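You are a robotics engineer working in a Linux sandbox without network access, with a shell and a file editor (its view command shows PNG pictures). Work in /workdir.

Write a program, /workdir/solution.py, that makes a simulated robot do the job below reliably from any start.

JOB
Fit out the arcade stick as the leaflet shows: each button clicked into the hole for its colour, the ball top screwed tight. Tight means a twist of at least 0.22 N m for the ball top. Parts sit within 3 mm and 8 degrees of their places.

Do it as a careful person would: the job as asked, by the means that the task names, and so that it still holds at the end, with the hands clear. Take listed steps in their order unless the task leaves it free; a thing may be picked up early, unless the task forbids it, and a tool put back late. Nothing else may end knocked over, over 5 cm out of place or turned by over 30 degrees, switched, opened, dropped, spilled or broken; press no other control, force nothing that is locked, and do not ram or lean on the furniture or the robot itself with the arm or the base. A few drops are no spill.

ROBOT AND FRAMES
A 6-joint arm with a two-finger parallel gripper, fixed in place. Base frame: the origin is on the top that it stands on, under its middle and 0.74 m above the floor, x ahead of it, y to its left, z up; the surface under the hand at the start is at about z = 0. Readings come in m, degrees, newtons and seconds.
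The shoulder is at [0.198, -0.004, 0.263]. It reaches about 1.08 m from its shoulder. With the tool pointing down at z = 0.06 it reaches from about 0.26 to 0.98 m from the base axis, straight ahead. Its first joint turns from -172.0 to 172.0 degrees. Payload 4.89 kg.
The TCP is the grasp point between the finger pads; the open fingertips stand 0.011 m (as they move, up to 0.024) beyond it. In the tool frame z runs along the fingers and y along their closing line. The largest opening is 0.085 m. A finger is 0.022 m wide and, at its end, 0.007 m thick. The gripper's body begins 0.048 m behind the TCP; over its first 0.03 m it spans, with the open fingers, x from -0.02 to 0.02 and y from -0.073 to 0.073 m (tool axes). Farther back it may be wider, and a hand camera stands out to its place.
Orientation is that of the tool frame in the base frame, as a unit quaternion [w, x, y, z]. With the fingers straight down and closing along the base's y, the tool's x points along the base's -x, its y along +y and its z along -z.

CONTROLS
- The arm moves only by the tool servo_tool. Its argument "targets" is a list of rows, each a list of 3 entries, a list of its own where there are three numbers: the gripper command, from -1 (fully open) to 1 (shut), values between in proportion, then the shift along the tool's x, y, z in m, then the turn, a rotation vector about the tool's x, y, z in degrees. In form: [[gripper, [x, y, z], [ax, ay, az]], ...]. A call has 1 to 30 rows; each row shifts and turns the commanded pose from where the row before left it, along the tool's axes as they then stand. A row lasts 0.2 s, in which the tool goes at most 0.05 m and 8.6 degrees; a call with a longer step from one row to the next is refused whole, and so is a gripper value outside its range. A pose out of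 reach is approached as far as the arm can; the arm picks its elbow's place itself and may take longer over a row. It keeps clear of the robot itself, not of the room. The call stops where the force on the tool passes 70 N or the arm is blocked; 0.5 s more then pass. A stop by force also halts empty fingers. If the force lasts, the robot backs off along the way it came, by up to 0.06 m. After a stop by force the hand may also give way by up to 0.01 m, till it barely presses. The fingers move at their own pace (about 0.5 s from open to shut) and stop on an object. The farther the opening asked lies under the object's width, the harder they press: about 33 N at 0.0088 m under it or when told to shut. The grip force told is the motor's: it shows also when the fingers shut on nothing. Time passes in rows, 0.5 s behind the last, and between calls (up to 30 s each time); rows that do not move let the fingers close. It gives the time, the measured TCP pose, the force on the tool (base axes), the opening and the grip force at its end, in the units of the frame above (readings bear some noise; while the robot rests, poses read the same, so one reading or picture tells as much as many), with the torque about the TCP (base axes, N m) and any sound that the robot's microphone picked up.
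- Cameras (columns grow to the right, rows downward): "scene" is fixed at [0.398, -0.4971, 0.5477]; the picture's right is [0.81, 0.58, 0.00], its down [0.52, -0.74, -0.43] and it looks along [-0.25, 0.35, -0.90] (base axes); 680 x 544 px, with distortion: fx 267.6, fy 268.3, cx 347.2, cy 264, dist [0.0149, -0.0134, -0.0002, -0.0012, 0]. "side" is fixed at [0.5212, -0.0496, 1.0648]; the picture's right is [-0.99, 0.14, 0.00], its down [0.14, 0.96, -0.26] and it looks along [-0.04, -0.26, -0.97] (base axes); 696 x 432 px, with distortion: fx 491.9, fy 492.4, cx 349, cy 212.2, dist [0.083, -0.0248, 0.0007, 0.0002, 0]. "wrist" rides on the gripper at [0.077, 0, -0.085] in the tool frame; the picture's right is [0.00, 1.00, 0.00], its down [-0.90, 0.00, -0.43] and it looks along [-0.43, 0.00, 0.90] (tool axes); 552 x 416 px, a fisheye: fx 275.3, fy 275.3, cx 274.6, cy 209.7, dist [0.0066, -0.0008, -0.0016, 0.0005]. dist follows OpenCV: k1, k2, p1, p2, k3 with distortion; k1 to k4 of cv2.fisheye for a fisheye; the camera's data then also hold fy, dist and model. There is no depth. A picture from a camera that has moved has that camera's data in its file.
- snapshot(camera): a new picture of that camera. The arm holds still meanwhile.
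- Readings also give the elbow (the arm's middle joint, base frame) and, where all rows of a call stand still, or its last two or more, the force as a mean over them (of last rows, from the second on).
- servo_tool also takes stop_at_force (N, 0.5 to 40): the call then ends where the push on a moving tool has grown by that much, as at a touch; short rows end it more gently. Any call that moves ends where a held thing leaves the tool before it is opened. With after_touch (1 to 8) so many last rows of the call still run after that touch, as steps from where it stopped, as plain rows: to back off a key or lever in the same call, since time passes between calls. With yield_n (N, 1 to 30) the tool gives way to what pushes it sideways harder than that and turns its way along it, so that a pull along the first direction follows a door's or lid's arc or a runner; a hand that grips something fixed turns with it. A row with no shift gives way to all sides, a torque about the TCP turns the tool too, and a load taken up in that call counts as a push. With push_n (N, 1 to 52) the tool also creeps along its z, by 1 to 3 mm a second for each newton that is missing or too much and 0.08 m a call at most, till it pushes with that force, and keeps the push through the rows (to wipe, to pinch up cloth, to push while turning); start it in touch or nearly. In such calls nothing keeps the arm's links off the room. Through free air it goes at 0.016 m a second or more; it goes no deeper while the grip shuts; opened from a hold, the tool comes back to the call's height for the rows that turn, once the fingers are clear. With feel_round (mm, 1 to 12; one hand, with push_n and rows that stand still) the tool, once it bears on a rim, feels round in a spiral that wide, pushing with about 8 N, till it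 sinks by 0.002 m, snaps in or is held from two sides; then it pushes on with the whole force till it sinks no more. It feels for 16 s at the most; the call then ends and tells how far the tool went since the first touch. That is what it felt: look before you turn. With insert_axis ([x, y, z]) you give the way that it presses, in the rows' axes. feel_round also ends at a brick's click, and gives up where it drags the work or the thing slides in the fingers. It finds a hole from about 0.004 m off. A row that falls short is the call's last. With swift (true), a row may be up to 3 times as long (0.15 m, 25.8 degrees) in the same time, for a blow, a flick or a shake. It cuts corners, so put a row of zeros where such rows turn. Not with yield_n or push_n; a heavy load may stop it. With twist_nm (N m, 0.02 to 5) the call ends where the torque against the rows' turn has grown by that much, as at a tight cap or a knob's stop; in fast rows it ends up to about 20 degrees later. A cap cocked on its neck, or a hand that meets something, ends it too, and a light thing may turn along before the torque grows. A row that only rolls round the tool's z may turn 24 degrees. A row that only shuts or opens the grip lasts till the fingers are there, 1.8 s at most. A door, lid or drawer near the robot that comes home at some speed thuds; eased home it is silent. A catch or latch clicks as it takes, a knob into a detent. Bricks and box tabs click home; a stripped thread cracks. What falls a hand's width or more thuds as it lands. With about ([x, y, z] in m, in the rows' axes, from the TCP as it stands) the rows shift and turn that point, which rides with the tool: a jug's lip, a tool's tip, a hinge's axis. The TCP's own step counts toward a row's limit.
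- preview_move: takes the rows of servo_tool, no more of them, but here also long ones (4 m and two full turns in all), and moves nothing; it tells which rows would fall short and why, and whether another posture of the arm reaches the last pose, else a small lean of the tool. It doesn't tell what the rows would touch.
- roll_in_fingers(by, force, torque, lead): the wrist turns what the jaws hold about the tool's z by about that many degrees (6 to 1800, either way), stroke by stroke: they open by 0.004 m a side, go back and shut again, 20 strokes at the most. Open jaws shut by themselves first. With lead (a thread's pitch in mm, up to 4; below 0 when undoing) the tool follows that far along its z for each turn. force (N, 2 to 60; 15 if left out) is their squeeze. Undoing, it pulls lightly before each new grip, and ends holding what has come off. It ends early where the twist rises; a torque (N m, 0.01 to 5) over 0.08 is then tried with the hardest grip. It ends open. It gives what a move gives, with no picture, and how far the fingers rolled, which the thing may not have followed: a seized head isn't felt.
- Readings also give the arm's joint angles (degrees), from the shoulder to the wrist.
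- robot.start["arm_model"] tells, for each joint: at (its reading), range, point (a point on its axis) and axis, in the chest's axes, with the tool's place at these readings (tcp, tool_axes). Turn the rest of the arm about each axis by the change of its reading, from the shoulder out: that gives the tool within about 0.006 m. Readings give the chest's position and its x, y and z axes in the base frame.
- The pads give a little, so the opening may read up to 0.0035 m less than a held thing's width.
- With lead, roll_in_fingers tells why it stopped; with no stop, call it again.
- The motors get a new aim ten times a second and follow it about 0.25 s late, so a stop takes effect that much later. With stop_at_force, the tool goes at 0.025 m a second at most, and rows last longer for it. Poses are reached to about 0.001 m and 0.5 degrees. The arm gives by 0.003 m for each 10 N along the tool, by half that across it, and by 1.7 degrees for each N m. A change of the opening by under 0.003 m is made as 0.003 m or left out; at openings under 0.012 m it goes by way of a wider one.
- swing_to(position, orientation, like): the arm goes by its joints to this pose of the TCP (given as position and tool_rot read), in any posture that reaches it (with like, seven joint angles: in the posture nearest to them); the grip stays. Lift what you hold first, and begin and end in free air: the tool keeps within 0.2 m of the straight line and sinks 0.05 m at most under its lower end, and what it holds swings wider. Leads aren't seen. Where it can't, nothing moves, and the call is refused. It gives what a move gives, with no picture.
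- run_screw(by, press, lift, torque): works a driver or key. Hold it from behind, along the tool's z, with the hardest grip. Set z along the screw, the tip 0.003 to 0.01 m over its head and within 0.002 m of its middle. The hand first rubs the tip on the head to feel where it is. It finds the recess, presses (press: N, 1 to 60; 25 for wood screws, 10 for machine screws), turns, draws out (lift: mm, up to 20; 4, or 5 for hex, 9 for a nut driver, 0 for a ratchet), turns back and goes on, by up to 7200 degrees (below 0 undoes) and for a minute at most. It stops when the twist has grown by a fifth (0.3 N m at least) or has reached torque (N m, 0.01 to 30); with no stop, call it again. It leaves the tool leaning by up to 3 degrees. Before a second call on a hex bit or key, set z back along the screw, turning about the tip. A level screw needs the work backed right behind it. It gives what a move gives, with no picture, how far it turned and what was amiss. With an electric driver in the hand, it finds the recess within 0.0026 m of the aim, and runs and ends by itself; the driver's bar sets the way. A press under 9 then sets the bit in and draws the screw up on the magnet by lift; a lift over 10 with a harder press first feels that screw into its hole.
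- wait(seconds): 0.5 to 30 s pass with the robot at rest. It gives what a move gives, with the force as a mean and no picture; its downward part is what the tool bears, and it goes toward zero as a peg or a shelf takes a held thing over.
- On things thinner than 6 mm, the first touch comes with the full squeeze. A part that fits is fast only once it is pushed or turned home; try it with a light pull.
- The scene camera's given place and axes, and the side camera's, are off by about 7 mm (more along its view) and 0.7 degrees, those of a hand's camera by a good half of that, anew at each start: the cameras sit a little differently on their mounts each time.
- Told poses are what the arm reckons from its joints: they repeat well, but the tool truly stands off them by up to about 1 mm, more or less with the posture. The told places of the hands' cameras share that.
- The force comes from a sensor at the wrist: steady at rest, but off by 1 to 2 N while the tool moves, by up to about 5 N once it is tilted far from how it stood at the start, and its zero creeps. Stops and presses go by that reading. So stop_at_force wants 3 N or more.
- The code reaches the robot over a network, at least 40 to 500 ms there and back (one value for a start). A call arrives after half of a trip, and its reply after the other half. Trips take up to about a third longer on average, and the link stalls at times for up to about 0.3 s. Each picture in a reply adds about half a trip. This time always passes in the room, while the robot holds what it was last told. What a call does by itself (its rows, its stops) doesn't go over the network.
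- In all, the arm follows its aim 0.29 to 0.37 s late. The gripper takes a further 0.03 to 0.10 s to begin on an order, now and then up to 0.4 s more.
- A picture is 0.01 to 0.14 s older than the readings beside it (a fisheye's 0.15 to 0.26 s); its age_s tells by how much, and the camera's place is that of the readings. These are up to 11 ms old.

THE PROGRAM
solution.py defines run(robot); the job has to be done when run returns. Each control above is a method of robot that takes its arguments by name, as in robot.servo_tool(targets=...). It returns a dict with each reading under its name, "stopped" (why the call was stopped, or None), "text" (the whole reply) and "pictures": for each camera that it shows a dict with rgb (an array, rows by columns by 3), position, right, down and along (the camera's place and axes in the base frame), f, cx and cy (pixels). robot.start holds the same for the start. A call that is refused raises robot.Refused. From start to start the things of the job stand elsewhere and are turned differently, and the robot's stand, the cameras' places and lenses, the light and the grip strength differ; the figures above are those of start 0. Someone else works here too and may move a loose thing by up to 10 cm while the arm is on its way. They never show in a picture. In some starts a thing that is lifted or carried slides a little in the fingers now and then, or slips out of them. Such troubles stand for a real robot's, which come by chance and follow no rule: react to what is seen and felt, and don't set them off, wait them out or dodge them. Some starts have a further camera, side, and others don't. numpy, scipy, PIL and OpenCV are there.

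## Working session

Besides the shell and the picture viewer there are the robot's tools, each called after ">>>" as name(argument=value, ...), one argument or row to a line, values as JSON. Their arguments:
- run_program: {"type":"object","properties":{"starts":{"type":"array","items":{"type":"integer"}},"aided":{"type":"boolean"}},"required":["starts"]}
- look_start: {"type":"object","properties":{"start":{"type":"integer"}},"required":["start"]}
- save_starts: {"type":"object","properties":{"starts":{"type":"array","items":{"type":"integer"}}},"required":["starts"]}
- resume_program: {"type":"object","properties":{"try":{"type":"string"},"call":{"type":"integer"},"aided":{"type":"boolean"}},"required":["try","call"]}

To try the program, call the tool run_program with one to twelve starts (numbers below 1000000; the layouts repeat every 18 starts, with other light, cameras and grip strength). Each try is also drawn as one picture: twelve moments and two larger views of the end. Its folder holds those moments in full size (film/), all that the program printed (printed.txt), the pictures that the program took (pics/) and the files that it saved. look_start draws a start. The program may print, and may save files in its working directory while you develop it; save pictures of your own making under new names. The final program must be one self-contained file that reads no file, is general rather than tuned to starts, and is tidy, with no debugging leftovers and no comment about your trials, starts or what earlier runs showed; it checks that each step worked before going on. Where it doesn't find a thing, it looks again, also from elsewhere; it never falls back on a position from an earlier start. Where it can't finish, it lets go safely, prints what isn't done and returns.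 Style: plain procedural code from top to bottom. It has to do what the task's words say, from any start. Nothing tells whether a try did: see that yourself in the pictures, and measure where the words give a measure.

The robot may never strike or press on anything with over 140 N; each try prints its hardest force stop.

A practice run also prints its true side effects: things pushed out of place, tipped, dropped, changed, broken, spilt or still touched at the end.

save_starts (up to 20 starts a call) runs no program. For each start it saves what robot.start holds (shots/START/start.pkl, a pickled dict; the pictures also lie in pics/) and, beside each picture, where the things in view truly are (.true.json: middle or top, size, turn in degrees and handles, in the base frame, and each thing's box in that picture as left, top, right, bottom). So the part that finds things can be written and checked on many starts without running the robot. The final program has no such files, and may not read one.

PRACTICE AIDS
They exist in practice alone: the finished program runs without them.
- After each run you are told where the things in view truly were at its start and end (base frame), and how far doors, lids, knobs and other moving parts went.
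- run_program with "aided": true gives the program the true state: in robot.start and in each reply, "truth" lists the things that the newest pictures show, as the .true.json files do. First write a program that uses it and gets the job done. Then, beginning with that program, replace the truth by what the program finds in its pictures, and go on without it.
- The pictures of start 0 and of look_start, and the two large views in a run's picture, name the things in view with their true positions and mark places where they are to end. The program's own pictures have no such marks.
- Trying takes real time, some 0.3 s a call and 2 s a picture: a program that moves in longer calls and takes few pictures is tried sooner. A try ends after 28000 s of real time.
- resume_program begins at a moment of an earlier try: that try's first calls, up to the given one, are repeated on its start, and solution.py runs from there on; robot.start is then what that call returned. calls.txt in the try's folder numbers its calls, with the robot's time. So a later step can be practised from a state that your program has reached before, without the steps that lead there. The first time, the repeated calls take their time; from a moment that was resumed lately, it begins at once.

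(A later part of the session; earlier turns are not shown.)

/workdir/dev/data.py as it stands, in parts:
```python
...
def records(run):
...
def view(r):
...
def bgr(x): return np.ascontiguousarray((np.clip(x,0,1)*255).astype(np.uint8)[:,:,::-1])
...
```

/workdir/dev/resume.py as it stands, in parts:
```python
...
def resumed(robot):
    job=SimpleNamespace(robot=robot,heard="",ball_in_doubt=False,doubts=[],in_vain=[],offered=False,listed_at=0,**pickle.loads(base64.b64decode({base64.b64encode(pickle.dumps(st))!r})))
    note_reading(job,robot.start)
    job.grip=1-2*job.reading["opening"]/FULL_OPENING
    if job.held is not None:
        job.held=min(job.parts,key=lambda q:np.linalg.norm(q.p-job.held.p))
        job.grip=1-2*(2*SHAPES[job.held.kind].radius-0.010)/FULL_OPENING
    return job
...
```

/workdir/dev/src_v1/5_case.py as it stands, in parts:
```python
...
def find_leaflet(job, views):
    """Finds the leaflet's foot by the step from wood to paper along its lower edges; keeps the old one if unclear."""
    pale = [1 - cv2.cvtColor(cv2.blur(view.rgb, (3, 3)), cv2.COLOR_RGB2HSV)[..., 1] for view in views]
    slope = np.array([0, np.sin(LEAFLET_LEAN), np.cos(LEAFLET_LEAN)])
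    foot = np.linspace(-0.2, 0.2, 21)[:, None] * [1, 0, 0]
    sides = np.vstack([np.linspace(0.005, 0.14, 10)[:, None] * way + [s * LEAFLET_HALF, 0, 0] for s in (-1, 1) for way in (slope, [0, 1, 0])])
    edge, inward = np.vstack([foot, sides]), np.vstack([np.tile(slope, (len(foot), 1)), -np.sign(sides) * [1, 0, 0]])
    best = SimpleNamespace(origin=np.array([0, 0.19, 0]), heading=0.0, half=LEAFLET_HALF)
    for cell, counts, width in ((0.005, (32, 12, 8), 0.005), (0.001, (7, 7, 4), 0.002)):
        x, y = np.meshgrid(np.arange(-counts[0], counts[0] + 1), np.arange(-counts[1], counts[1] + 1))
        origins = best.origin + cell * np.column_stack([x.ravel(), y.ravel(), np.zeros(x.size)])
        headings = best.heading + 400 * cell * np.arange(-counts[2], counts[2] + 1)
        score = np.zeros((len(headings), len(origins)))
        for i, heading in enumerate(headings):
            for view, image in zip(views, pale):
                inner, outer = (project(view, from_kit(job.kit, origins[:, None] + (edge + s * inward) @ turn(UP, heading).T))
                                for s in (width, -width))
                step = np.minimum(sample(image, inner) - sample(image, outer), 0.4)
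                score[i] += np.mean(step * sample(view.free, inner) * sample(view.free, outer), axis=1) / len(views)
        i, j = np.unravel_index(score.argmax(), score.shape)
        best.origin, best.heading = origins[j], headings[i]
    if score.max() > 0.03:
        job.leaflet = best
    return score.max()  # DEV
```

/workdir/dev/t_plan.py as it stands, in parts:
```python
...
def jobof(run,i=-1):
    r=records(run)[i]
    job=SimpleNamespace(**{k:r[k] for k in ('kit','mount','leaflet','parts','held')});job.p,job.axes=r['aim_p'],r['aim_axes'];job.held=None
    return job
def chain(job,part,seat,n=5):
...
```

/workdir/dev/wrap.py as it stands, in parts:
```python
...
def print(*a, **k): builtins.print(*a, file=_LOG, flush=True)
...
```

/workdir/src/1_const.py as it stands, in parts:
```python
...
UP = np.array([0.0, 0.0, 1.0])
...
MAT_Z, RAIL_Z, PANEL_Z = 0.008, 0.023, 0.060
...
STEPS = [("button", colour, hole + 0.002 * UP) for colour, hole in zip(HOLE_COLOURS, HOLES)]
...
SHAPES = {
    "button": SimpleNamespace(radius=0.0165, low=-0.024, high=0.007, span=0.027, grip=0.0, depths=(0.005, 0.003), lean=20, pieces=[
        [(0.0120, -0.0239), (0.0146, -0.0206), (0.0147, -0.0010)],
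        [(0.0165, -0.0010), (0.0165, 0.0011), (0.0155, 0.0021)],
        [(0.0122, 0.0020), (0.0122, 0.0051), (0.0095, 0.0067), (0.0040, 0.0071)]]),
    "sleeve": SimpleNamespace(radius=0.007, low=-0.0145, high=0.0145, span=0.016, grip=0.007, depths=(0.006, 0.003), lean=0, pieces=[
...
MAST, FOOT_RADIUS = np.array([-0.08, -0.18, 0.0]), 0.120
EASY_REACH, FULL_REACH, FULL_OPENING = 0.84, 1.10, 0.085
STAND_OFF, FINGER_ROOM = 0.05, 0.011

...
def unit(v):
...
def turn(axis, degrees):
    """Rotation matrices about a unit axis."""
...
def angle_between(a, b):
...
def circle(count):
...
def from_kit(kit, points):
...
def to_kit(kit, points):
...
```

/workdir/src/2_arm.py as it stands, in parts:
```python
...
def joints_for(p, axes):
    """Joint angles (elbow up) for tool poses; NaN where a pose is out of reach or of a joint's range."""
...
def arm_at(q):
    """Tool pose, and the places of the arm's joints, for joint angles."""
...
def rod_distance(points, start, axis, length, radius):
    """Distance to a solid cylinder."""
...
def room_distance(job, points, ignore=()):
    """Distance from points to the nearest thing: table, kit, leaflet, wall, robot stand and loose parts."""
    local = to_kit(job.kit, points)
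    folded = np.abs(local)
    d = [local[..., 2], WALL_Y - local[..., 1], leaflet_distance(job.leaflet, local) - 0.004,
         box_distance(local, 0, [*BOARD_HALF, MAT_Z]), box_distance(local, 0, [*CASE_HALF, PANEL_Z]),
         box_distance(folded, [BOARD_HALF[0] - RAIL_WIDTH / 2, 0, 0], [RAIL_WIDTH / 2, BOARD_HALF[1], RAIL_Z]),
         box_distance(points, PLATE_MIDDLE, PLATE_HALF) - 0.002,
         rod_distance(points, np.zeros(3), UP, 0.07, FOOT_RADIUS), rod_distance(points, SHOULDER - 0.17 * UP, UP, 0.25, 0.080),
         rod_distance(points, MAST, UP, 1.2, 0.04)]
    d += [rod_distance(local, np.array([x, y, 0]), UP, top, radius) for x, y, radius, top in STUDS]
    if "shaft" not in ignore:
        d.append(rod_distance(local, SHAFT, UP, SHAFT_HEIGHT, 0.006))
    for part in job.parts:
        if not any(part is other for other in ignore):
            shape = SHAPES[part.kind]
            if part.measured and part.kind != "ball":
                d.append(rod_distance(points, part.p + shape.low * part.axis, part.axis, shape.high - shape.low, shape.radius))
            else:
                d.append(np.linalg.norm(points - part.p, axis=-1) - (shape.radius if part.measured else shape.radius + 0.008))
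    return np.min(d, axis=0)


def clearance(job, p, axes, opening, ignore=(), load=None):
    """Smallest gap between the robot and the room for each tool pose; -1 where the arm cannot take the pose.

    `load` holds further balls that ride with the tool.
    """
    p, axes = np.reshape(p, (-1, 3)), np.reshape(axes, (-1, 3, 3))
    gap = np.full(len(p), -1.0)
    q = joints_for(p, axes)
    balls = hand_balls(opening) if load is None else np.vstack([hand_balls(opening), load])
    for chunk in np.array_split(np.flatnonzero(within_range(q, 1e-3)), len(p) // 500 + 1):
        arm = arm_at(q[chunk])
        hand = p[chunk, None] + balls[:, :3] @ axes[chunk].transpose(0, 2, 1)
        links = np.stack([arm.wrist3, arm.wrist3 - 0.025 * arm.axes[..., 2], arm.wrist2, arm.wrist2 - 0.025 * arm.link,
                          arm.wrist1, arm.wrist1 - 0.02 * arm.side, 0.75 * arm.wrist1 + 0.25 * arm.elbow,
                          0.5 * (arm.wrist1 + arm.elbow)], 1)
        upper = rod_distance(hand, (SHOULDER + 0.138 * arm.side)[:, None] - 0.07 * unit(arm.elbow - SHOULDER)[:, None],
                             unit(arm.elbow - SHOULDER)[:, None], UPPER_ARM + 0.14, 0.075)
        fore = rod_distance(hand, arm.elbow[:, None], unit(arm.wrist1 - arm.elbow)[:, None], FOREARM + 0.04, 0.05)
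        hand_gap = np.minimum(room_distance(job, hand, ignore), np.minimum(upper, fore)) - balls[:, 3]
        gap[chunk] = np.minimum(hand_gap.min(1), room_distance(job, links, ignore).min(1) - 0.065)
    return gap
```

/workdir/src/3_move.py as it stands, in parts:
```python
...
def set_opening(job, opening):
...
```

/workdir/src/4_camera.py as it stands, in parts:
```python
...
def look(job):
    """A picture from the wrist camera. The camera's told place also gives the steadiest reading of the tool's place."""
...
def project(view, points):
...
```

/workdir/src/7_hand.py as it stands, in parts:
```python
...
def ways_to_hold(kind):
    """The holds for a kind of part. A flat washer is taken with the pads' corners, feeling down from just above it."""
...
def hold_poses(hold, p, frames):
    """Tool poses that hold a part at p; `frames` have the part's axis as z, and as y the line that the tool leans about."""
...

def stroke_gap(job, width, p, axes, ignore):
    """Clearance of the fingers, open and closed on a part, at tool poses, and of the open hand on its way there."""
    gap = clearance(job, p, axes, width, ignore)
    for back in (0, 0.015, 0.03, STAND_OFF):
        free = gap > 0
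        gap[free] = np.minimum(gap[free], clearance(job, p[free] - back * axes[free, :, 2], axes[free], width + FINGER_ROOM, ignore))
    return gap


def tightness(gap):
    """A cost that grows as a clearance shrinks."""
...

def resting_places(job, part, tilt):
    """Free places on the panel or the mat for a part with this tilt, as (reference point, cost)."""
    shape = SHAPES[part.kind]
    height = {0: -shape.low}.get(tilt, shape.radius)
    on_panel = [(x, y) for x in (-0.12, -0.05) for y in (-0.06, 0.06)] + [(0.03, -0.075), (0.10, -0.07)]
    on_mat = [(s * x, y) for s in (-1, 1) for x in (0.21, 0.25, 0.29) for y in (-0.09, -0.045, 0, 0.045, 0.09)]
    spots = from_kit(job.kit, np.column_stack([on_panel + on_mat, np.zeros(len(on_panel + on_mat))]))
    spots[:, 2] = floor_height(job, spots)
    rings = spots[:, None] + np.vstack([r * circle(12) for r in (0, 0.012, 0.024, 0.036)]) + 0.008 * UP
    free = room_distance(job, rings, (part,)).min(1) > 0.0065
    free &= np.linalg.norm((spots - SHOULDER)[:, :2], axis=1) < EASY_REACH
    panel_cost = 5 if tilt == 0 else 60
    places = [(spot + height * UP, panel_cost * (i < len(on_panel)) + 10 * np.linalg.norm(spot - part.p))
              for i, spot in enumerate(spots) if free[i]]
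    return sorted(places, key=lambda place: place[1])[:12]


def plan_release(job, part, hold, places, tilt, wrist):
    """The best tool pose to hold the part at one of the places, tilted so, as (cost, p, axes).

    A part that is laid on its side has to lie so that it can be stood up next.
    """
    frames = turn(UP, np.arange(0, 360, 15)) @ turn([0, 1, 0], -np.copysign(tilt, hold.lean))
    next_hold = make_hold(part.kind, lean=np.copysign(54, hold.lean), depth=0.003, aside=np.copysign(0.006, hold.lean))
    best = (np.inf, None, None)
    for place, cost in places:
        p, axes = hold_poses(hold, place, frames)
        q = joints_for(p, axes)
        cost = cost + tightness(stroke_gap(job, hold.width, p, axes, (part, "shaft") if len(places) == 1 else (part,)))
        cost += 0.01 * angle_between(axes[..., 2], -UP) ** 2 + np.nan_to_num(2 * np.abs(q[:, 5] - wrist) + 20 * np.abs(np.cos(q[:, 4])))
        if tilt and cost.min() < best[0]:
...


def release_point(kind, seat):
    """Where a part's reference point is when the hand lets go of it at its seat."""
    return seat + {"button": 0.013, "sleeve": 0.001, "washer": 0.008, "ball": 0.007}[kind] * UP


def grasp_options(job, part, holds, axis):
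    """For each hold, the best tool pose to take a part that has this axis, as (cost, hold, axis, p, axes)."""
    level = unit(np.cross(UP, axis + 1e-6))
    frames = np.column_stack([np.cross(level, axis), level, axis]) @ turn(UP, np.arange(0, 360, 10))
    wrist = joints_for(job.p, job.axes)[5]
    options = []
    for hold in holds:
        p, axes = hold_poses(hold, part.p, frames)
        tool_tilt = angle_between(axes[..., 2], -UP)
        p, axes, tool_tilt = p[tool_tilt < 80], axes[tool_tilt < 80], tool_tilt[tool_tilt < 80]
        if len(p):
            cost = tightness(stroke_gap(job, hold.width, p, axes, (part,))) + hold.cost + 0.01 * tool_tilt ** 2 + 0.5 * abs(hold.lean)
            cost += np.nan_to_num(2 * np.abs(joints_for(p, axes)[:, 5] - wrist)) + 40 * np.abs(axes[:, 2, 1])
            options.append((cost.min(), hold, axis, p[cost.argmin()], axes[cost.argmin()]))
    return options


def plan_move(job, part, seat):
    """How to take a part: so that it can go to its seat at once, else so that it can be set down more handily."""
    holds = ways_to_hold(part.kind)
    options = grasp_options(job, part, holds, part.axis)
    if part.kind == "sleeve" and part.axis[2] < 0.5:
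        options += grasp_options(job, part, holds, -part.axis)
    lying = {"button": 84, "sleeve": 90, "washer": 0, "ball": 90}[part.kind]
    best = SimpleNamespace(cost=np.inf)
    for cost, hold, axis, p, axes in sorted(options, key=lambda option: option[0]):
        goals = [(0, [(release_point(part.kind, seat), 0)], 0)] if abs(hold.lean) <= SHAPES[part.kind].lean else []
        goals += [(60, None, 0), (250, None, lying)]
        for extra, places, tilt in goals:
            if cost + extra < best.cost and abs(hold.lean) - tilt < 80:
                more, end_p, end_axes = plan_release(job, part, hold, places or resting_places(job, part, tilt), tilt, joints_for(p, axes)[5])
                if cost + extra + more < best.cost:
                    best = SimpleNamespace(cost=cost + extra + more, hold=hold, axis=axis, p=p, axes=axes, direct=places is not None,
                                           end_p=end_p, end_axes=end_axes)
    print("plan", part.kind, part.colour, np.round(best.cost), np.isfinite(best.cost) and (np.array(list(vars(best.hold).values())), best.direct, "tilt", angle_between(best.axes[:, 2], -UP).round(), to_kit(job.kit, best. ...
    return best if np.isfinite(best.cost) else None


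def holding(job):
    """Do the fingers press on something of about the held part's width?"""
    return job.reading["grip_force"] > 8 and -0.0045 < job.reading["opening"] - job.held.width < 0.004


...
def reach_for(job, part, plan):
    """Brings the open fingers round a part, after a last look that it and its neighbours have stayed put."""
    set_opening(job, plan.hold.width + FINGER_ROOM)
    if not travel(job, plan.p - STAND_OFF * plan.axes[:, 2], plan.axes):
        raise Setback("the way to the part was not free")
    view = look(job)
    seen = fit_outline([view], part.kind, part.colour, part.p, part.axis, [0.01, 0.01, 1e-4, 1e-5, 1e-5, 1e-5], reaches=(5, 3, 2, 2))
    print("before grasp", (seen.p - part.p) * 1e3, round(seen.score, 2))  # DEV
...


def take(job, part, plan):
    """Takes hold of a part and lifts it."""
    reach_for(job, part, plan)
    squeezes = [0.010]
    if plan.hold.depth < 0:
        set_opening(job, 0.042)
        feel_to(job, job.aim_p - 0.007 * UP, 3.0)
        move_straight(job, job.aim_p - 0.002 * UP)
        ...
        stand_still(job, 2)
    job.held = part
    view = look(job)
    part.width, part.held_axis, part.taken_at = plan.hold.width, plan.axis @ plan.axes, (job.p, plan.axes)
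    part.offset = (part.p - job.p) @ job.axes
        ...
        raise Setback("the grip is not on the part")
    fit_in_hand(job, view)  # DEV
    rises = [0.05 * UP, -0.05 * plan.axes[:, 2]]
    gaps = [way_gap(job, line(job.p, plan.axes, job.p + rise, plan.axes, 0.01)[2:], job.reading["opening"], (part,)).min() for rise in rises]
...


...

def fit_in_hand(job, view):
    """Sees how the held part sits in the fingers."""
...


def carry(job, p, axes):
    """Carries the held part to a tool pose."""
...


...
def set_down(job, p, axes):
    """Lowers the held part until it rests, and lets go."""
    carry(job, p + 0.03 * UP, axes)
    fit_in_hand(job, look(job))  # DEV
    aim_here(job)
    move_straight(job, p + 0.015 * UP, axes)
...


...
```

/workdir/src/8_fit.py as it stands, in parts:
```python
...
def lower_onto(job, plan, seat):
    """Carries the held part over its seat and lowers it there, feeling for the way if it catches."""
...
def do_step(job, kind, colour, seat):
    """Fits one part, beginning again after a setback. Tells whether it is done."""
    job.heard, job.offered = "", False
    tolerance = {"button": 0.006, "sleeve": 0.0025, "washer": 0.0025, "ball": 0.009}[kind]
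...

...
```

View /workdir/dev/o.png

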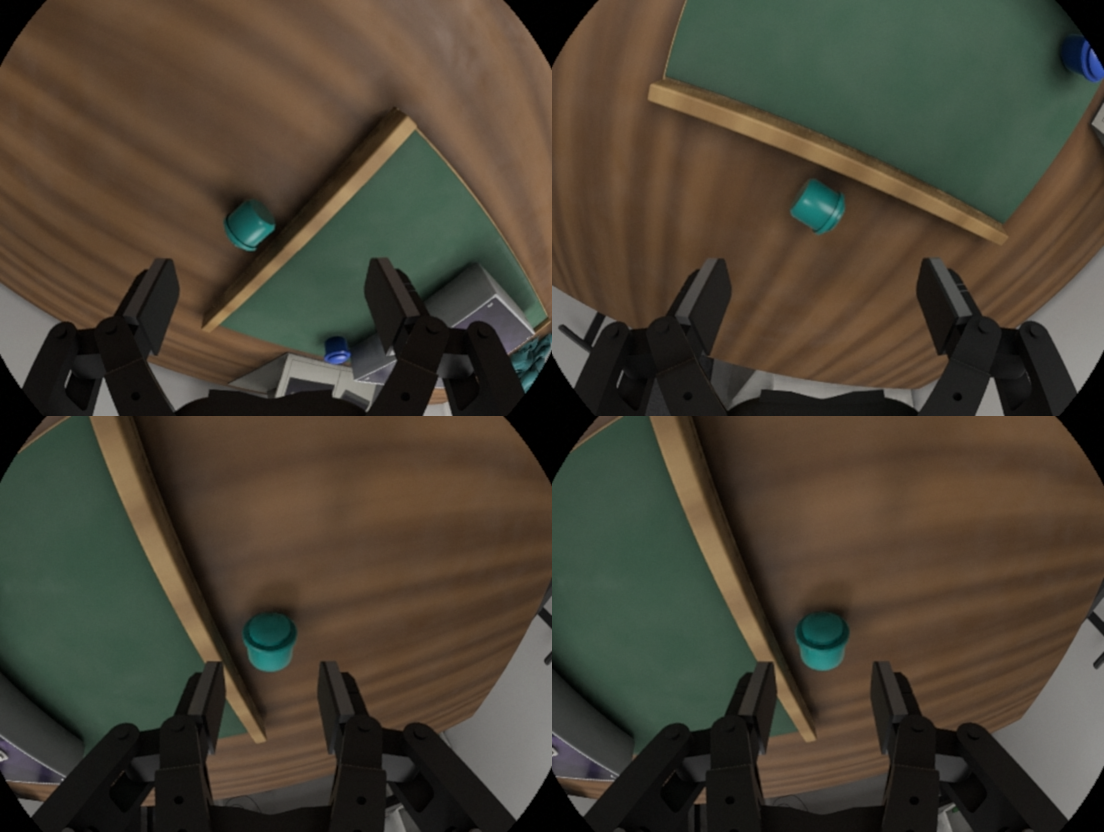

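```bash
cd /workdir; cat > dev/t_rail.py <<'E'
from data import *
globals().update(G)
R=records('/workdir/runs/022_start65')
out=[]
for i in (92,93,94,88):
    r=R[i];v=view(r);c=cv2.resize(bgr(v.rgb),None,fx=2,fy=2,interpolation=cv2.INTER_CUBIC)
    for x in (0.338,0.350):
        for z,col in ((RAIL_Z,(255,0,255)),(0,(255,255,0))):
            P=from_kit(r['kit'],np.column_stack([np.full(30,x),np.linspace(-.145,.145,30),np.full(30,z)]))
            for q in project(v,P): cv2.circle(c,(int(q[0]*2+.5),int(q[1]*2+.5)),1,col,-1)
    out.append(c[:700,100:900])
cv2.imwrite('/workdir/dev/o.png',np.vstack([np.hstack(out[:2]),np.hstack(out[2:])]))
E
dev/py dev/t_rail.py
```

```text
(no output)
```

View /workdir/dev/o.png

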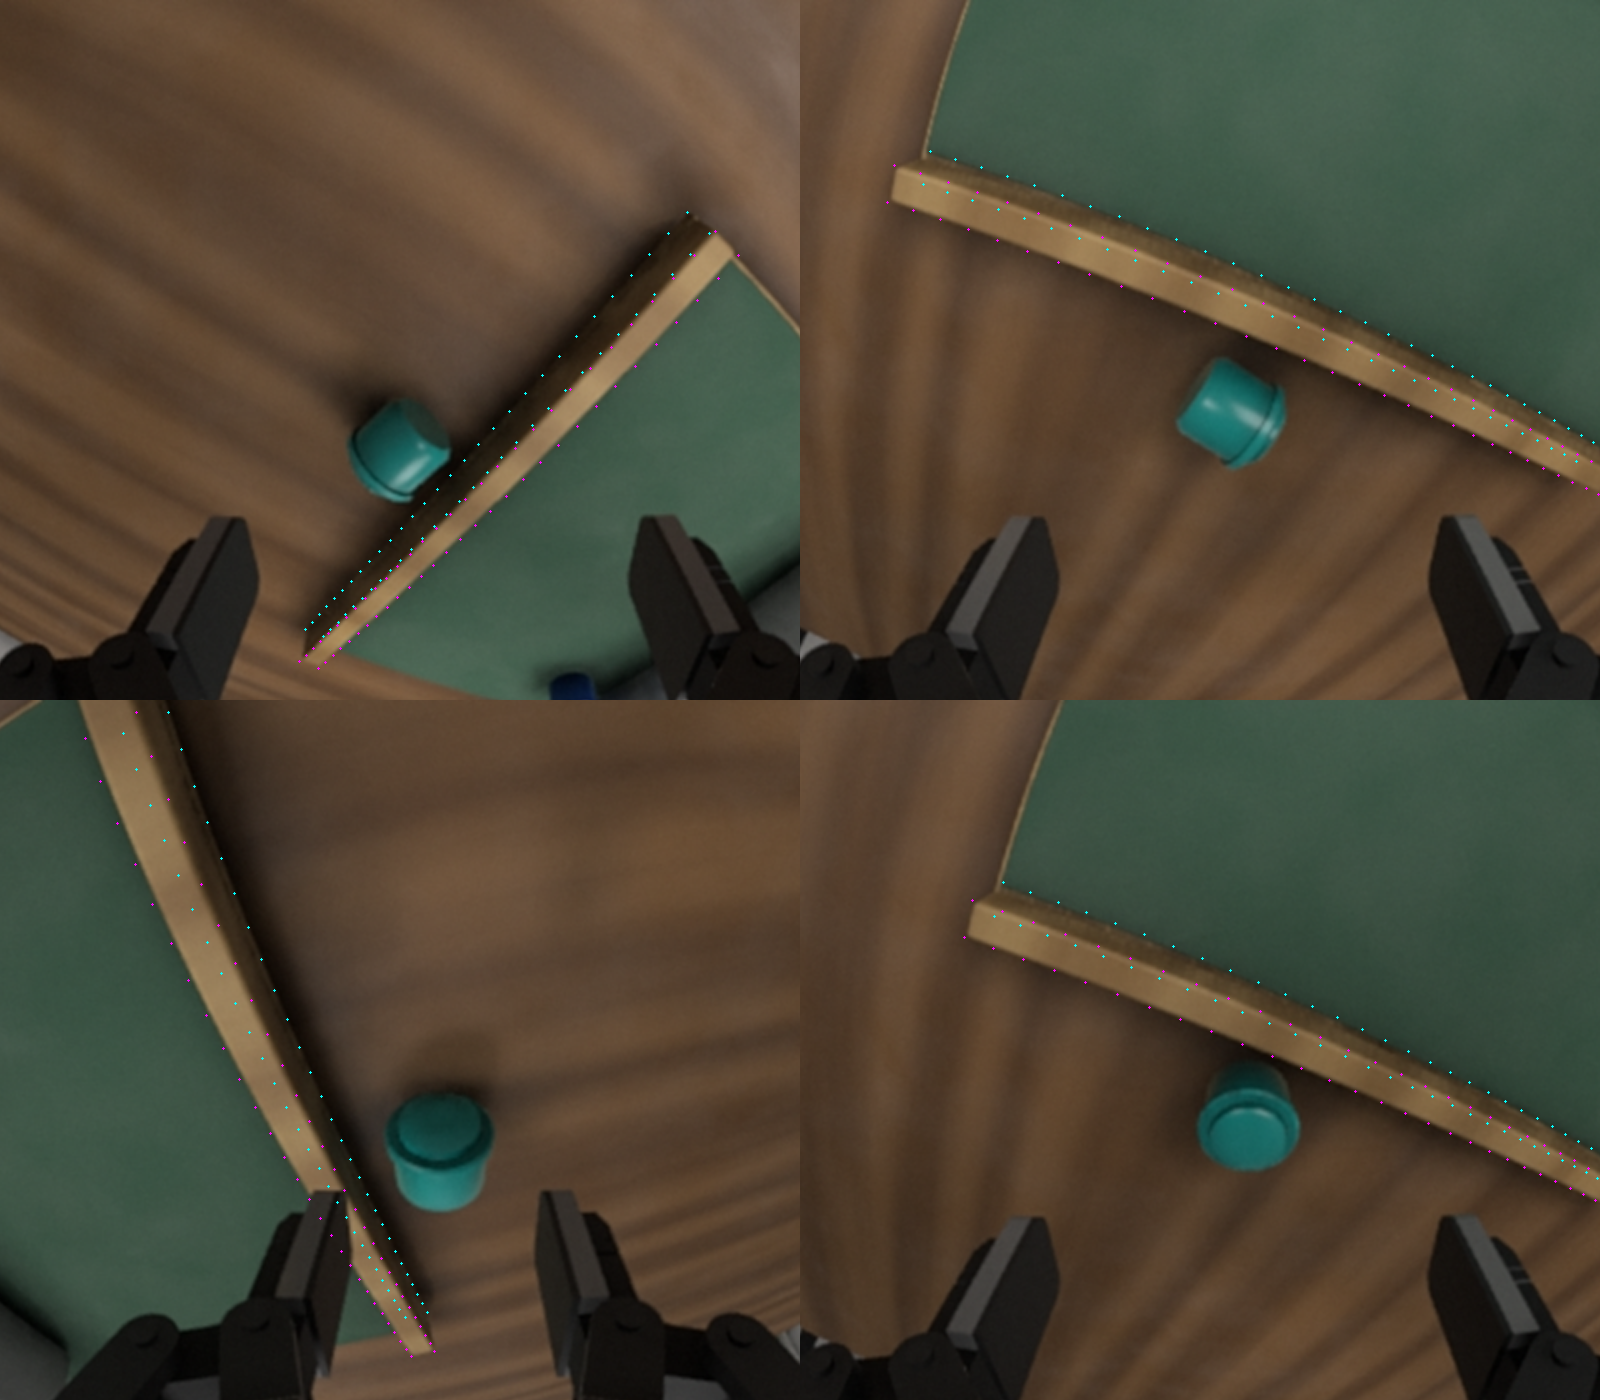

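```bash
cd /workdir; grep -h "out of reach" runs/02[0-2]_*/moves.txt | sed 's/.*arm can.: //' | cut -c1-110 | sort | uniq -c | sort -rn | head -20; grep -l "out of reach" runs/0[12]*/moves.txt; sed -n 1,3p runs/022_start58/calls.txt | cut -c1-300; cat > dev/t_body.py <<'E'
from data import *
from t_plan import jobof
globals().update(G)
run='/workdir/runs/022_start58'
job=jobof(run)
part=[q for q in job.parts if q.colour=='green' and not q.fitted][0]
print(part.p,part.axis)
plan=plan_move(job,part,from_kit(job.kit,STEPS[5][2]))
for back in (0.05,0):
    q=joints_for(plan.p-back*plan.axes[:,2],plan.axes);a=arm_at(q)
    print(np.degrees(q),a.elbow,a.wrist1,a.side)
    for t in np.linspace(0,1,6):
        P=a.elbow+t*(a.wrist1-a.elbow);print(t,P,np.linalg.norm((P-MAST)[:2]))
E
cd dev; ./py t_body.py
```

```text
     12 "row 1 (row 1: the arm would meet the robot's body; short by 0.004 m and 0.0 degrees)"}
      3 "row 12 (row 12: the arm would meet the robot's body; short by 0.01 m and 7.0 degrees)"}
      3 "row 12 (row 12: the arm would meet the robot's body; short by 0.008 m and 8.0 degrees)"}
      3 "row 1 (row 1: the arm would meet the robot's body; short by 0.003 m and 0.0 degrees)"}
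      2 "row 13 (row 13: the arm would meet the robot's body; short by 0.004 m and 4.0 degrees)"}
      2 "row 12 (row 12: the arm would meet the robot's body; short by 0.006 m and 5.0 degrees)"}
      2 "row 12 (row 12: the arm would meet the robot's body; short by 0.006 m and 4.0 degrees)"}
      1 "row 2 (row 2: the arm would meet the robot's body; short by 0.009 m and 0.0 degrees)"}
      1 "row 13 (row 13: the arm would meet the robot's body; short by 0.004 m and 3.0 degrees)"}
      1 "row 12 (row 12: the arm would meet the robot's body; short by 0.011 m and 7.0 degrees)"}
      1 "row 12 (row 12: the arm would meet the robot's body; short by 0.007 m and 5.0 degrees)"}
      1 "row 11 (row 11: the arm would meet the robot's body; short by 0.005 m and 3.0 degrees)"}
      1 "row 11 (row 11: the arm would meet the robot's body; short by 0.004 m and 3.0 degrees)"}
runs/011_start36/moves.txt
runs/020_start55/moves.txt
runs/022_start58/moves.txt
runs/022_start76/moves.txt
1 1.7 s servo_tool
2 5.0 s servo_tool
3 5.1 s snapshot
[ 0.1261 -0.5994  0.0173] [-0.9963  0.0135  0.0844]
plan button green 84.0 (array([  0.033,   0.   ,   0.005,   0.   , -20.   ,   0.   ,   0.   ]), True, 'tilt', np.float64(65.0), array([ 0.0648, -0.0134,  0.0922]), np.float64(20.0))
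[-122.1018   49.3724   94.6978   95.7502   39.1765   34.6133] [-0.1114 -0.2732  0.5397] [-0.2337 -0.4681  0.2223] [ 0.8471 -0.5314  0.    ]
0.0 [-0.1114 -0.2732  0.5397] 0.09838979600556817
0.2 [-0.1359 -0.3122  0.4763] 0.14352797636642572
0.4 [-0.1603 -0.3512  0.4128] 0.18908425079179805
0.6000000000000001 [-0.1848 -0.3902  0.3493] 0.2348154033511862
0.8 [-0.2092 -0.4291  0.2858] 0.28063595503836514
1.0 [-0.2337 -0.4681  0.2223] 0.3265082705314533
[-118.4044   50.8377   97.5947  103.3803   36.4848   38.7489] [-0.0968 -0.2899  0.5314] [-0.1944 -0.4704  0.1974] [ 0.8796 -0.4757  0.    ]
0.0 [-0.0968 -0.2899  0.5314] 0.11112716126715788
0.2 [-0.1163 -0.326   0.4646] 0.15039936712245128
0.4 [-0.1358 -0.3621  0.3978] 0.19041978316300195
0.6000000000000001 [-0.1553 -0.3982  0.331 ] 0.23079952022985087
0.8 [-0.1748 -0.4343  0.2642] 0.2713782301259403
1.0 [-0.1944 -0.4704  0.1974] 0.3120783067816796
```

View /workdir/runs/022_start58/film/10_474s.png

```text
The path /workdir/runs/022_start58/film/10_474s.png does not exist. Please provide a valid path.
```

```bash
cd /workdir; grep -h "out of reach" runs/020_start55/moves.txt runs/011_start36/moves.txt | cut -c1-330; ls runs/022_start58/film; grep -n "out of reach" runs/022_start76/moves.txt | head -3 | cut -c1-300; cat > dev/t_body.py <<'E'
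from data import *
globals().update(G)
# least elbow-mast distance over all poses at which pictures were taken
best=[]
for run in sorted(glob.glob('/workdir/runs/02[012]_*')):
    try: R=records(run)
    except Exception as e: continue
    d=[]
    for r in R:
        a=arm_at(joints_for(r['view']['tool_p'],r['view']['tool_axes']));d.append(np.linalg.norm((a.elbow-MAST)[:2]))
    print(run[-12:],np.round(np.nanmin(d),3))
E
cd dev; ./py t_body.py | sort -k2 | head -8
```

```text
272 servo_tool 16 {} t 421.3 [0.1506, 0.2614, 0.1591] F [0.3, 0.9, 0.1] T [-0.12, 0.04, -0.02] op 0.0852 0.0 None {'out of reach, approached as far as the arm can': "row 11 (row 11: the arm would meet the robot's body; short by 0.004 m and 3.0 degrees)"}
472 servo_tool 13 {} t 725.8 [0.1754, 0.1944, 0.176] F [-1.1, 0.0, 0.9] T [0.03, -0.18, 0.0] op 0.0851 0.0 None {'out of reach, approached as far as the arm can': "row 6 (row 6: the arm would meet the robot's body; short by 0.01 m and 8.0 degrees)"}
473 servo_tool 7 {} t 726.9 [0.1755, 0.1944, 0.176] F [-1.0, 0.0, 1.0] T [0.02, -0.17, 0.0] op 0.0851 0.1 None {'out of reach, approached as far as the arm can': "row 2 (row 2: the arm would meet the robot's body; short by 0.007 m and 5.0 degrees)"}
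474 servo_tool 5 {} t 727.9 [0.1755, 0.1944, 0.176] F [-1.0, 0.0, 1.0] T [0.03, -0.17, 0.01] op 0.0851 0.0 None {'out of reach, approached as far as the arm can': "row 1 (row 1: the arm would meet the robot's body; short by 0.004 m and 1.0 degrees)"}
477 servo_tool 6 {} t 731.2 [0.1904, 0.2185, 0.2073] F [-0.8, 0.3, 1.1] T [0.01, -0.14, 0.01] op 0.0851 0.1 None {'out of reach, approached as far as the arm can': "row 4 (row 4: the arm would meet the robot's body; short by 0.003 m and 0.0 degrees)"}
00_0s.png
01_25s.png
02_54s.png
03_80s.png
04_106s.png
05_134s.png
06_178s.png
07_223s.png
08_278s.png
09_345s.png
10_431s.png
11_516s.png
152:209 servo_tool 18 {} t 345.8 [0.0993, -0.5683, 0.0926] F [-0.6, -0.5, 1.0] T [0.07, 0.02, -0.01] op 0.0441 0.1 None {'out of reach, approached as far as the arm can': "row 12 (row 12: the arm would meet the robot's body; short by 0.008 m and 8.0 degrees)"}
154:211 servo_tool 6 {} t 347.8 [0.0995, -0.5682, 0.0926] F [-0.5, -0.3, 1.0] T [0.04, 0.03, -0.04] op 0.0441 0.0 None {'out of reach, approached as far as the arm can': "row 1 (row 1: the arm would meet the robot's body; short by 0.004 m and 0.0 degrees)"}
159:218 servo_tool 16 {} t 363.7 [0.0931, -0.5824, 0.1123] F [-0.3, -0.3, 0.9] T [0.05, 0.04, -0.05] op 0.0444 0.0 None {'out of reach, approached as far as the arm can': "row 12 (row 12: the arm would meet the robot's body; short by 0.006 m and 5.0 degrees)"}
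/021_start58 0.102
/022_start76 0.111
/021_start59 0.115
/022_start58 0.119
/021_start64 0.12
/021_start69 0.142
/022_start71 0.142
/020_start54 0.143
```

```bash
cd /workdir; python3 - <<'E'
import glob,re,collections
C=collections.defaultdict(collections.Counter)
for run in sorted(glob.glob('runs/02[12]_*')):
    L=open(run+'/log.txt').read().split('\n')
    cur=None
    for l in L+['==']:
        if l.startswith('plan ') or l.startswith('==') or l.startswith('The '):
            if cur: C[cur][l.split(': ')[1][:28] if l.startswith('The ') else 'ok']+=1
            cur=None
            if l.startswith('plan '):
                m=re.search(r'array\(\[([^\]]*)\]\), (True|False)',l)
                if m:
                    v=[float(x) for x in m.group(1).split(',')]
                    cur=(l.split()[1],m.group(2),tuple(v[:-1][i] for i in range(len(v)-1) if True)[:4] if len(v)==7 else ('old',)+tuple(v[:2]), )
for k in sorted(C,key=str): print(k,dict(C[k]))
E
grep -h "^plan button" runs/022*/log.txt | sed 's/np.float64//g; s/array//g; s/  */ /g' | awk '{print $3, $4}' | sort | awk '{a[$1]=a[$1]" "$2} END{for(k in a) print k, a[k]}'
```

```text
('ball', 'False', (0.035, 0.0, 0.009, 0.0)) {'ok': 1}
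('ball', 'True', (0.035, 0.0, 0.009, 0.0)) {'ok': 9}
('button', 'False', (0.031, -0.0085, 0.004, 0.0)) {'ok': 2}
('button', 'False', (0.033, 0.0, 0.003, -0.006)) {'ok': 1}
('button', 'False', (0.033, 0.0, 0.003, 0.0)) {'ok': 1}
('button', 'False', (0.033, 0.0, 0.005, 0.0)) {'ok': 13, 'the fingers met something.': 7}
('button', 'True', (0.033, 0.0, 0.003, 0.0)) {'the part was lost in lifting': 1, 'ok': 1}
('button', 'True', (0.033, 0.0, 0.005, 0.0)) {'the part was lost in lifting': 1, 'ok': 87, 'the way to the part was not ': 16, 'the part did not get there.': 2}
('sleeve', 'True', (0.014, 0.007, 0.006, 0.0)) {'ok': 9}
('washer', 'True', (0.038, -0.001, 0.004, 0.0)) {'ok': 9}
orange  0.0 0.0 1.0 2.0 2.0 2.0 2.0 2.0 2.0 2.0 204.0 3.0 3.0 5.0
red  0.0 0.0 129.0 2.0 2.0 2.0 2.0 3.0 3.0 3.0 3.0 70.0 70.0
yellow  0.0 0.0 0.0 0.0 0.0 0.0 1.0 1.0 1.0 2.0 2.0 3.0
white  0.0 0.0 0.0 0.0 0.0 0.0 0.0 0.0 0.0 0.0 0.0 0.0 0.0 1.0 1.0 1.0 10.0 11.0 136.0 138.0 145.0 155.0 194.0 2.0 2.0 2.0 2.0 2.0 358.0 362.0 4.0 9.0
teal  109.0 133.0 155.0 181.0 191.0 217.0 221.0 222.0 223.0 224.0 225.0 225.0 41.0 41.0 42.0 42.0 44.0 45.0 45.0 46.0 47.0 99.0
green  139.0 142.0 24.0 26.0 26.0 27.0 27.0 27.0 27.0 28.0 28.0 28.0 300.0 302.0 78.0 80.0 81.0 82.0 83.0 84.0 86.0 87.0 87.0 88.0 88.0 89.0 89.0 89.0 89.0 91.0
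blue  5.0 6.0 6.0 6.0 7.0 7.0 7.0 7.0 9.0
```

```bash
cd /workdir; cp -r src dev/src_v2; python3 - <<'E'
import re
def sub(f,a,b,n=1):
    s=open('src/'+f).read(); assert s.count(a)>=1,(f,a); 
    if n==1: assert s.count(a)==1,(f,a,s.count(a))
    open('src/'+f,'w').write(s.replace(a,b))
sub('1_const.py','STAND_OFF, FINGER_ROOM = 0.05, 0.011','STAND_OFF, FINGER_ROOM, NARROW_ROOM = 0.05, 0.011, 0.006')
sub('2_arm.py','rod_distance(points, MAST, UP, 1.2, 0.04)]','rod_distance(points, MAST, UP, 1.2, 0.05)]')
sub('2_arm.py','0.5 * (arm.wrist1 + arm.elbow)], 1)','0.5 * (arm.wrist1 + arm.elbow), arm.elbow], 1)')
sub('7_hand.py','def stroke_gap(job, width, p, axes, ignore):','def stroke_gap(job, width, p, axes, ignore, room=FINGER_ROOM):')
sub('7_hand.py','axes[free], width + FINGER_ROOM, ignore))','axes[free], width + room, ignore))')
sub('7_hand.py','''def resting_places(''','''def distrust(job, p, axes):
    """A cost for tool poses that are much like those at which this step has already gone wrong."""
    return sum(60 * ((np.linalg.norm(p - old_p, axis=1) < 0.02) & (axes[..., 2] @ old_axes[:, 2] > 0.85) & (np.abs(axes[..., 1] @ old_axes[:, 1]) > 0.9))
               for old_p, old_axes in job.failed)


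def resting_places(''')
sub('7_hand.py','''        cost = cost + tightness(stroke_gap(job, hold.width, p, axes, (part, "shaft") if len(places) == 1 else (part,)))
''','''        cost = cost + tightness(stroke_gap(job, hold.width, p, axes, (part, "shaft") if len(places) == 1 else (part,))) + distrust(job, p, axes)
''')
sub('7_hand.py','"button": 0.013,','"button": 0.0145,')
s=open('src/7_hand.py').read()
a=s.index('def grasp_options');b=s.index('def holding')
s=s[:a]+'''def grasp_options(job, part, holds, axis):
    """For each hold, the best tool pose and finger opening to take a part that has this axis."""
    level = unit(np.cross(UP, axis + 1e-6))
    frames = np.column_stack([np.cross(level, axis), level, axis]) @ turn(UP, np.arange(0, 360, 10))
    wrist = joints_for(job.p, job.axes)[5]
    options = []
    for hold in holds:
        p, axes = hold_poses(hold, part.p, frames)
        tool_tilt = angle_between(axes[..., 2], -UP)
        p, axes, tool_tilt = p[tool_tilt < 80], axes[tool_tilt < 80], tool_tilt[tool_tilt < 80]
        if len(p):
            wide, narrow = (tightness(stroke_gap(job, hold.width, p, axes, (part,), room)) for room in (FINGER_ROOM, NARROW_ROOM))
            cost = np.minimum(wide, narrow + 20) + distrust(job, p, axes) + hold.cost + 0.5 * abs(hold.lean) + 0.01 * tool_tilt ** 2
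            cost += np.nan_to_num(2 * np.abs(joints_for(p, axes)[:, 5] - wrist)) + 40 * np.abs(axes[:, 2, 1])
            i = cost.argmin()
            options.append(SimpleNamespace(cost=cost[i], hold=hold, axis=axis, p=p[i], axes=axes[i],
                                           opening=hold.width + (FINGER_ROOM if wide[i] < narrow[i] + 20 else NARROW_ROOM)))
    return options


def plan_move(job, part, seat):
    """How to take a part: so that it can go to its seat at once, else so that it can be set down more handily."""
    holds = ways_to_hold(part.kind)
    options = grasp_options(job, part, holds, part.axis)
    if part.kind == "sleeve" and part.axis[2] < 0.5:
        options += grasp_options(job, part, holds, -part.axis)
    lying = {"button": 84, "sleeve": 90, "washer": 0, "ball": 90}[part.kind]
    best, least = None, np.inf
    for plan in sorted(options, key=lambda option: option.cost):
        goals = [(0, [(release_point(part.kind, seat), 0)], 0)] if abs(plan.hold.lean) <= SHAPES[part.kind].lean else []
        for extra, places, tilt in goals + [(60, None, 0), (250, None, lying)]:
            if plan.cost + extra < least and abs(plan.hold.lean) - tilt < 80:
                wrist = joints_for(plan.p, plan.axes)[5]
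                more, end_p, end_axes = plan_release(job, part, plan.hold, places or resting_places(job, part, tilt), tilt, wrist)
                if plan.cost + extra + more < least:
                    best, least = plan, plan.cost + extra + more
                    plan.direct, plan.end_p, plan.end_axes = places is not None, end_p, end_axes
    print("plan", part.kind, part.colour, np.round(least), best and (np.array(list(vars(best.hold).values())), best.direct, "open", round(best.opening - best.hold.width, 3), "tilt", angle_between(best.axes[:, 2], -UP).round(), to_kit(job.kit, best.end_p), angle_between(best.end_axes[:, 2], -UP).round()))  # DEV
    return best


'''+s[b:]
s=s.replace('set_opening(job, plan.hold.width + FINGER_ROOM)','set_opening(job, plan.opening)')
open('src/7_hand.py','w').write(s)
sub('8_fit.py','''        take(job, part, plan)
        if plan.direct:
            lower_onto(job, plan, seat)
            return
        job.ball_in_doubt = False
        set_down(job, plan.end_p, plan.end_axes)
''','''        at_stake = (plan.p, plan.axes)
        try:
            take(job, part, plan)
            at_stake = (plan.end_p, plan.end_axes)
            if plan.direct:
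                lower_onto(job, plan, seat)
                return
            job.ball_in_doubt = False
            set_down(job, plan.end_p, plan.end_axes)
        except Setback:
            job.failed.append(at_stake)
            raise
''')
sub('8_fit.py','job.heard, job.offered = "", False','job.heard, job.offered, job.failed = "", False, []')
E
sed -i 's/job.held=None$/job.held=None;job.failed=[]/' dev/t_plan.py; sed -i 's/offered=False,/offered=False,failed=[],/' dev/resume.py
cat > dev/t_body.py <<'E'
from data import *
from t_plan import jobof,chain
globals().update(G)
for run,col,st in (('022_start58','green',5),('022_start65','teal',6)):
    job=jobof('/workdir/runs/'+run)
    part=[q for q in job.parts if q.colour==col and not q.fitted][0]
    print(part.p,part.axis)
    for k in range(4):
        plan=plan_move(job,part,from_kit(job.kit,STEPS[st][2]));print('    ',plan.p,plan.axes[:,1],plan.axes[:,2]);job.failed.append((plan.p,plan.axes))
    job.failed=[];chain(job,part,from_kit(job.kit,STEPS[st][2]))
E
cd dev; ./py t_body.py | sed 's/np.float64//g; s/array//g; s/  */ /g'
```

```text
[ 0.1261 -0.5994 0.0173] [-0.9963 0.0135 0.0844]
plan button green 209.0 (([ 0.033, 0. , 0.005, 0. , 66. , 0. , 0. ]), False, 'open', 0.011, 'tilt', (27.0), ([0.2218, 0.0118, 0.0394]), (66.0))
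 [ 0.1199 -0.6051 0.0336] [0.0416 0.9392 0.3408] [ 0.3371 0.3079 -0.8897]
plan button green 269.0 (([ 0.033, 0. , 0.005, 0. , 66. , 0. , 0. ]), False, 'open', 0.011, 'tilt', (27.0), ([0.2218, 0.0118, 0.0394]), (66.0))
 [ 0.1199 -0.6051 0.0336] [0.0416 0.9392 0.3408] [ 0.3371 0.3079 -0.8897]
plan button green 276.0 (([ 0.033, 0. , 0.003, -0.006, -30. , 0. , 50. ]), False, 'open', 0.006, 'tilt', (60.0), ([0.2752, 0.0411, 0.0466]), (30.0))
 [ 0.1126 -0.6069 0.0318] [-0.0539 -0.8654 -0.4982] [ 0.8297 0.2388 -0.5045]
plan button green 309.0 (([ 0.033, 0. , 0.005, 0. , -90. , 0. , 0. ]), False, 'open', 0.011, 'tilt', (11.0), ([ 0.2495, -0.0432, 0.0427]), (6.0))
 [ 0.1277 -0.5963 0.0352] [ 0.0013 -0.9849 0.173 ] [-0.0854 -0.1725 -0.9813]
plan button green 209.0 (([ 0.033, 0. , 0.005, 0. , 66. , 0. , 0. ]), False, 'open', 0.011, 'tilt', (27.0), ([0.2218, 0.0118, 0.0394]), (66.0))
 2.6s
plan button green 16.0 (([0.033, 0. , 0.005, 0. , 0. , 0. , 0. ]), True, 'open', 0.011, 'tilt', (0.0), ([ 0.0703, -0.0102, 0.0948]), (0.0))
 1.8s
[ 0.8494 -0.4277 0.0173] [0.7968 0.5878 0.14 ]
plan button teal 198.0 (([ 0.033, 0. , 0.005, 0. , 66. , 0. , 0. ]), False, 'open', 0.006, 'tilt', (19.0), ([ 0.2583, -0.1045, 0.0394]), (66.0))
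 [ 0.8517 -0.4223 0.0346] [ 0.565 -0.807 0.1719] [-0.1285 -0.2919 -0.9478]
plan button teal 258.0 (([ 0.033, 0. , 0.005, 0. , 66. , 0. , 0. ]), False, 'open', 0.006, 'tilt', (19.0), ([ 0.2583, -0.1045, 0.0394]), (66.0))
 [ 0.8517 -0.4223 0.0346] [ 0.565 -0.807 0.1719] [-0.1285 -0.2919 -0.9478]
plan button teal 318.0 (([ 0.033, 0. , 0.005, 0. , 66. , 0. , 0. ]), False, 'open', 0.006, 'tilt', (19.0), ([ 0.2583, -0.1045, 0.0394]), (66.0))
 [ 0.8517 -0.4223 0.0346] [ 0.565 -0.807 0.1719] [-0.1285 -0.2919 -0.9478]
plan button teal 348.0 (([ 0.031 , -0.0085, 0.004 , 0. , 90. , -90. , 40. ]), False, 'open', 0.011, 'tilt', (8.0), ([ 0.2873, -0.0551, 0.0429]), (6.0))
 [ 0.8404 -0.4343 0.0353] [0.7968 0.5878 0.14 ] [ 0.1127 0.0831 -0.9901]
plan button teal 198.0 (([ 0.033, 0. , 0.005, 0. , 66. , 0. , 0. ]), False, 'open', 0.006, 'tilt', (19.0), ([ 0.2583, -0.1045, 0.0394]), (66.0))
 2.5s
plan button teal 24.0 (([0.033, 0. , 0.005, 0. , 0. , 0. , 0. ]), True, 'open', 0.011, 'tilt', (0.0), ([ 0.0337, -0.0103, 0.0948]), (0.0))
 2.1s
```

```bash
cd /workdir; python3 - <<'E'
def sub(f,a,b):
    s=open('src/'+f).read(); assert s.count(a)==1,(f,a,s.count(a))
    open('src/'+f,'w').write(s.replace(a,b))
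sub('7_hand.py','return sum(60 * (','return sum(100 * (')
s=open('src/7_hand.py').read()
a=s.index('def fit_in_hand');b=s.index('def carry')
s=s[:a]+s[b:]
s=s.replace('    fit_in_hand(job, view)  # DEV\n','').replace('    fit_in_hand(job, look(job))  # DEV\n','')
s=s.replace('''    job.held = part
    view = look(job)
''','''    job.held = part
    look(job)
''')
open('src/7_hand.py','w').write(s)
s=open('src/8_fit.py').read()
s=s.replace('    fit_in_hand(job, view)  # DEV\n','').replace('    fit_in_hand(job, look(job))  # DEV\n','').replace('        view = look(job)\n        print("line up"','        look(job)\n        print("line up"')
open('src/8_fit.py','w').write(s)
sub('5_case.py','    return score.max()  # DEV\n','')
E
grep -n "fit_in_hand\|look(job)" src/*.py; dev/build.sh
```

```text
src/4_camera.py:32:def look(job):
src/4_camera.py:106:            return look(job)
src/5_case.py:59:        kit, score = match_holes(look(job), flat + PANEL_Z * UP, 0.25, np.arange(0, 360, 3))
src/5_case.py:126:                views.append(look(job))
src/7_hand.py:158:    view = look(job)
src/7_hand.py:187:    look(job)
src/8_fit.py:13:        look(job)
src/8_fit.py:56:    views = [look(job)] if np.linalg.norm((job.p - seat)[:2]) < 0.04 else []
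1436 solution.py
```

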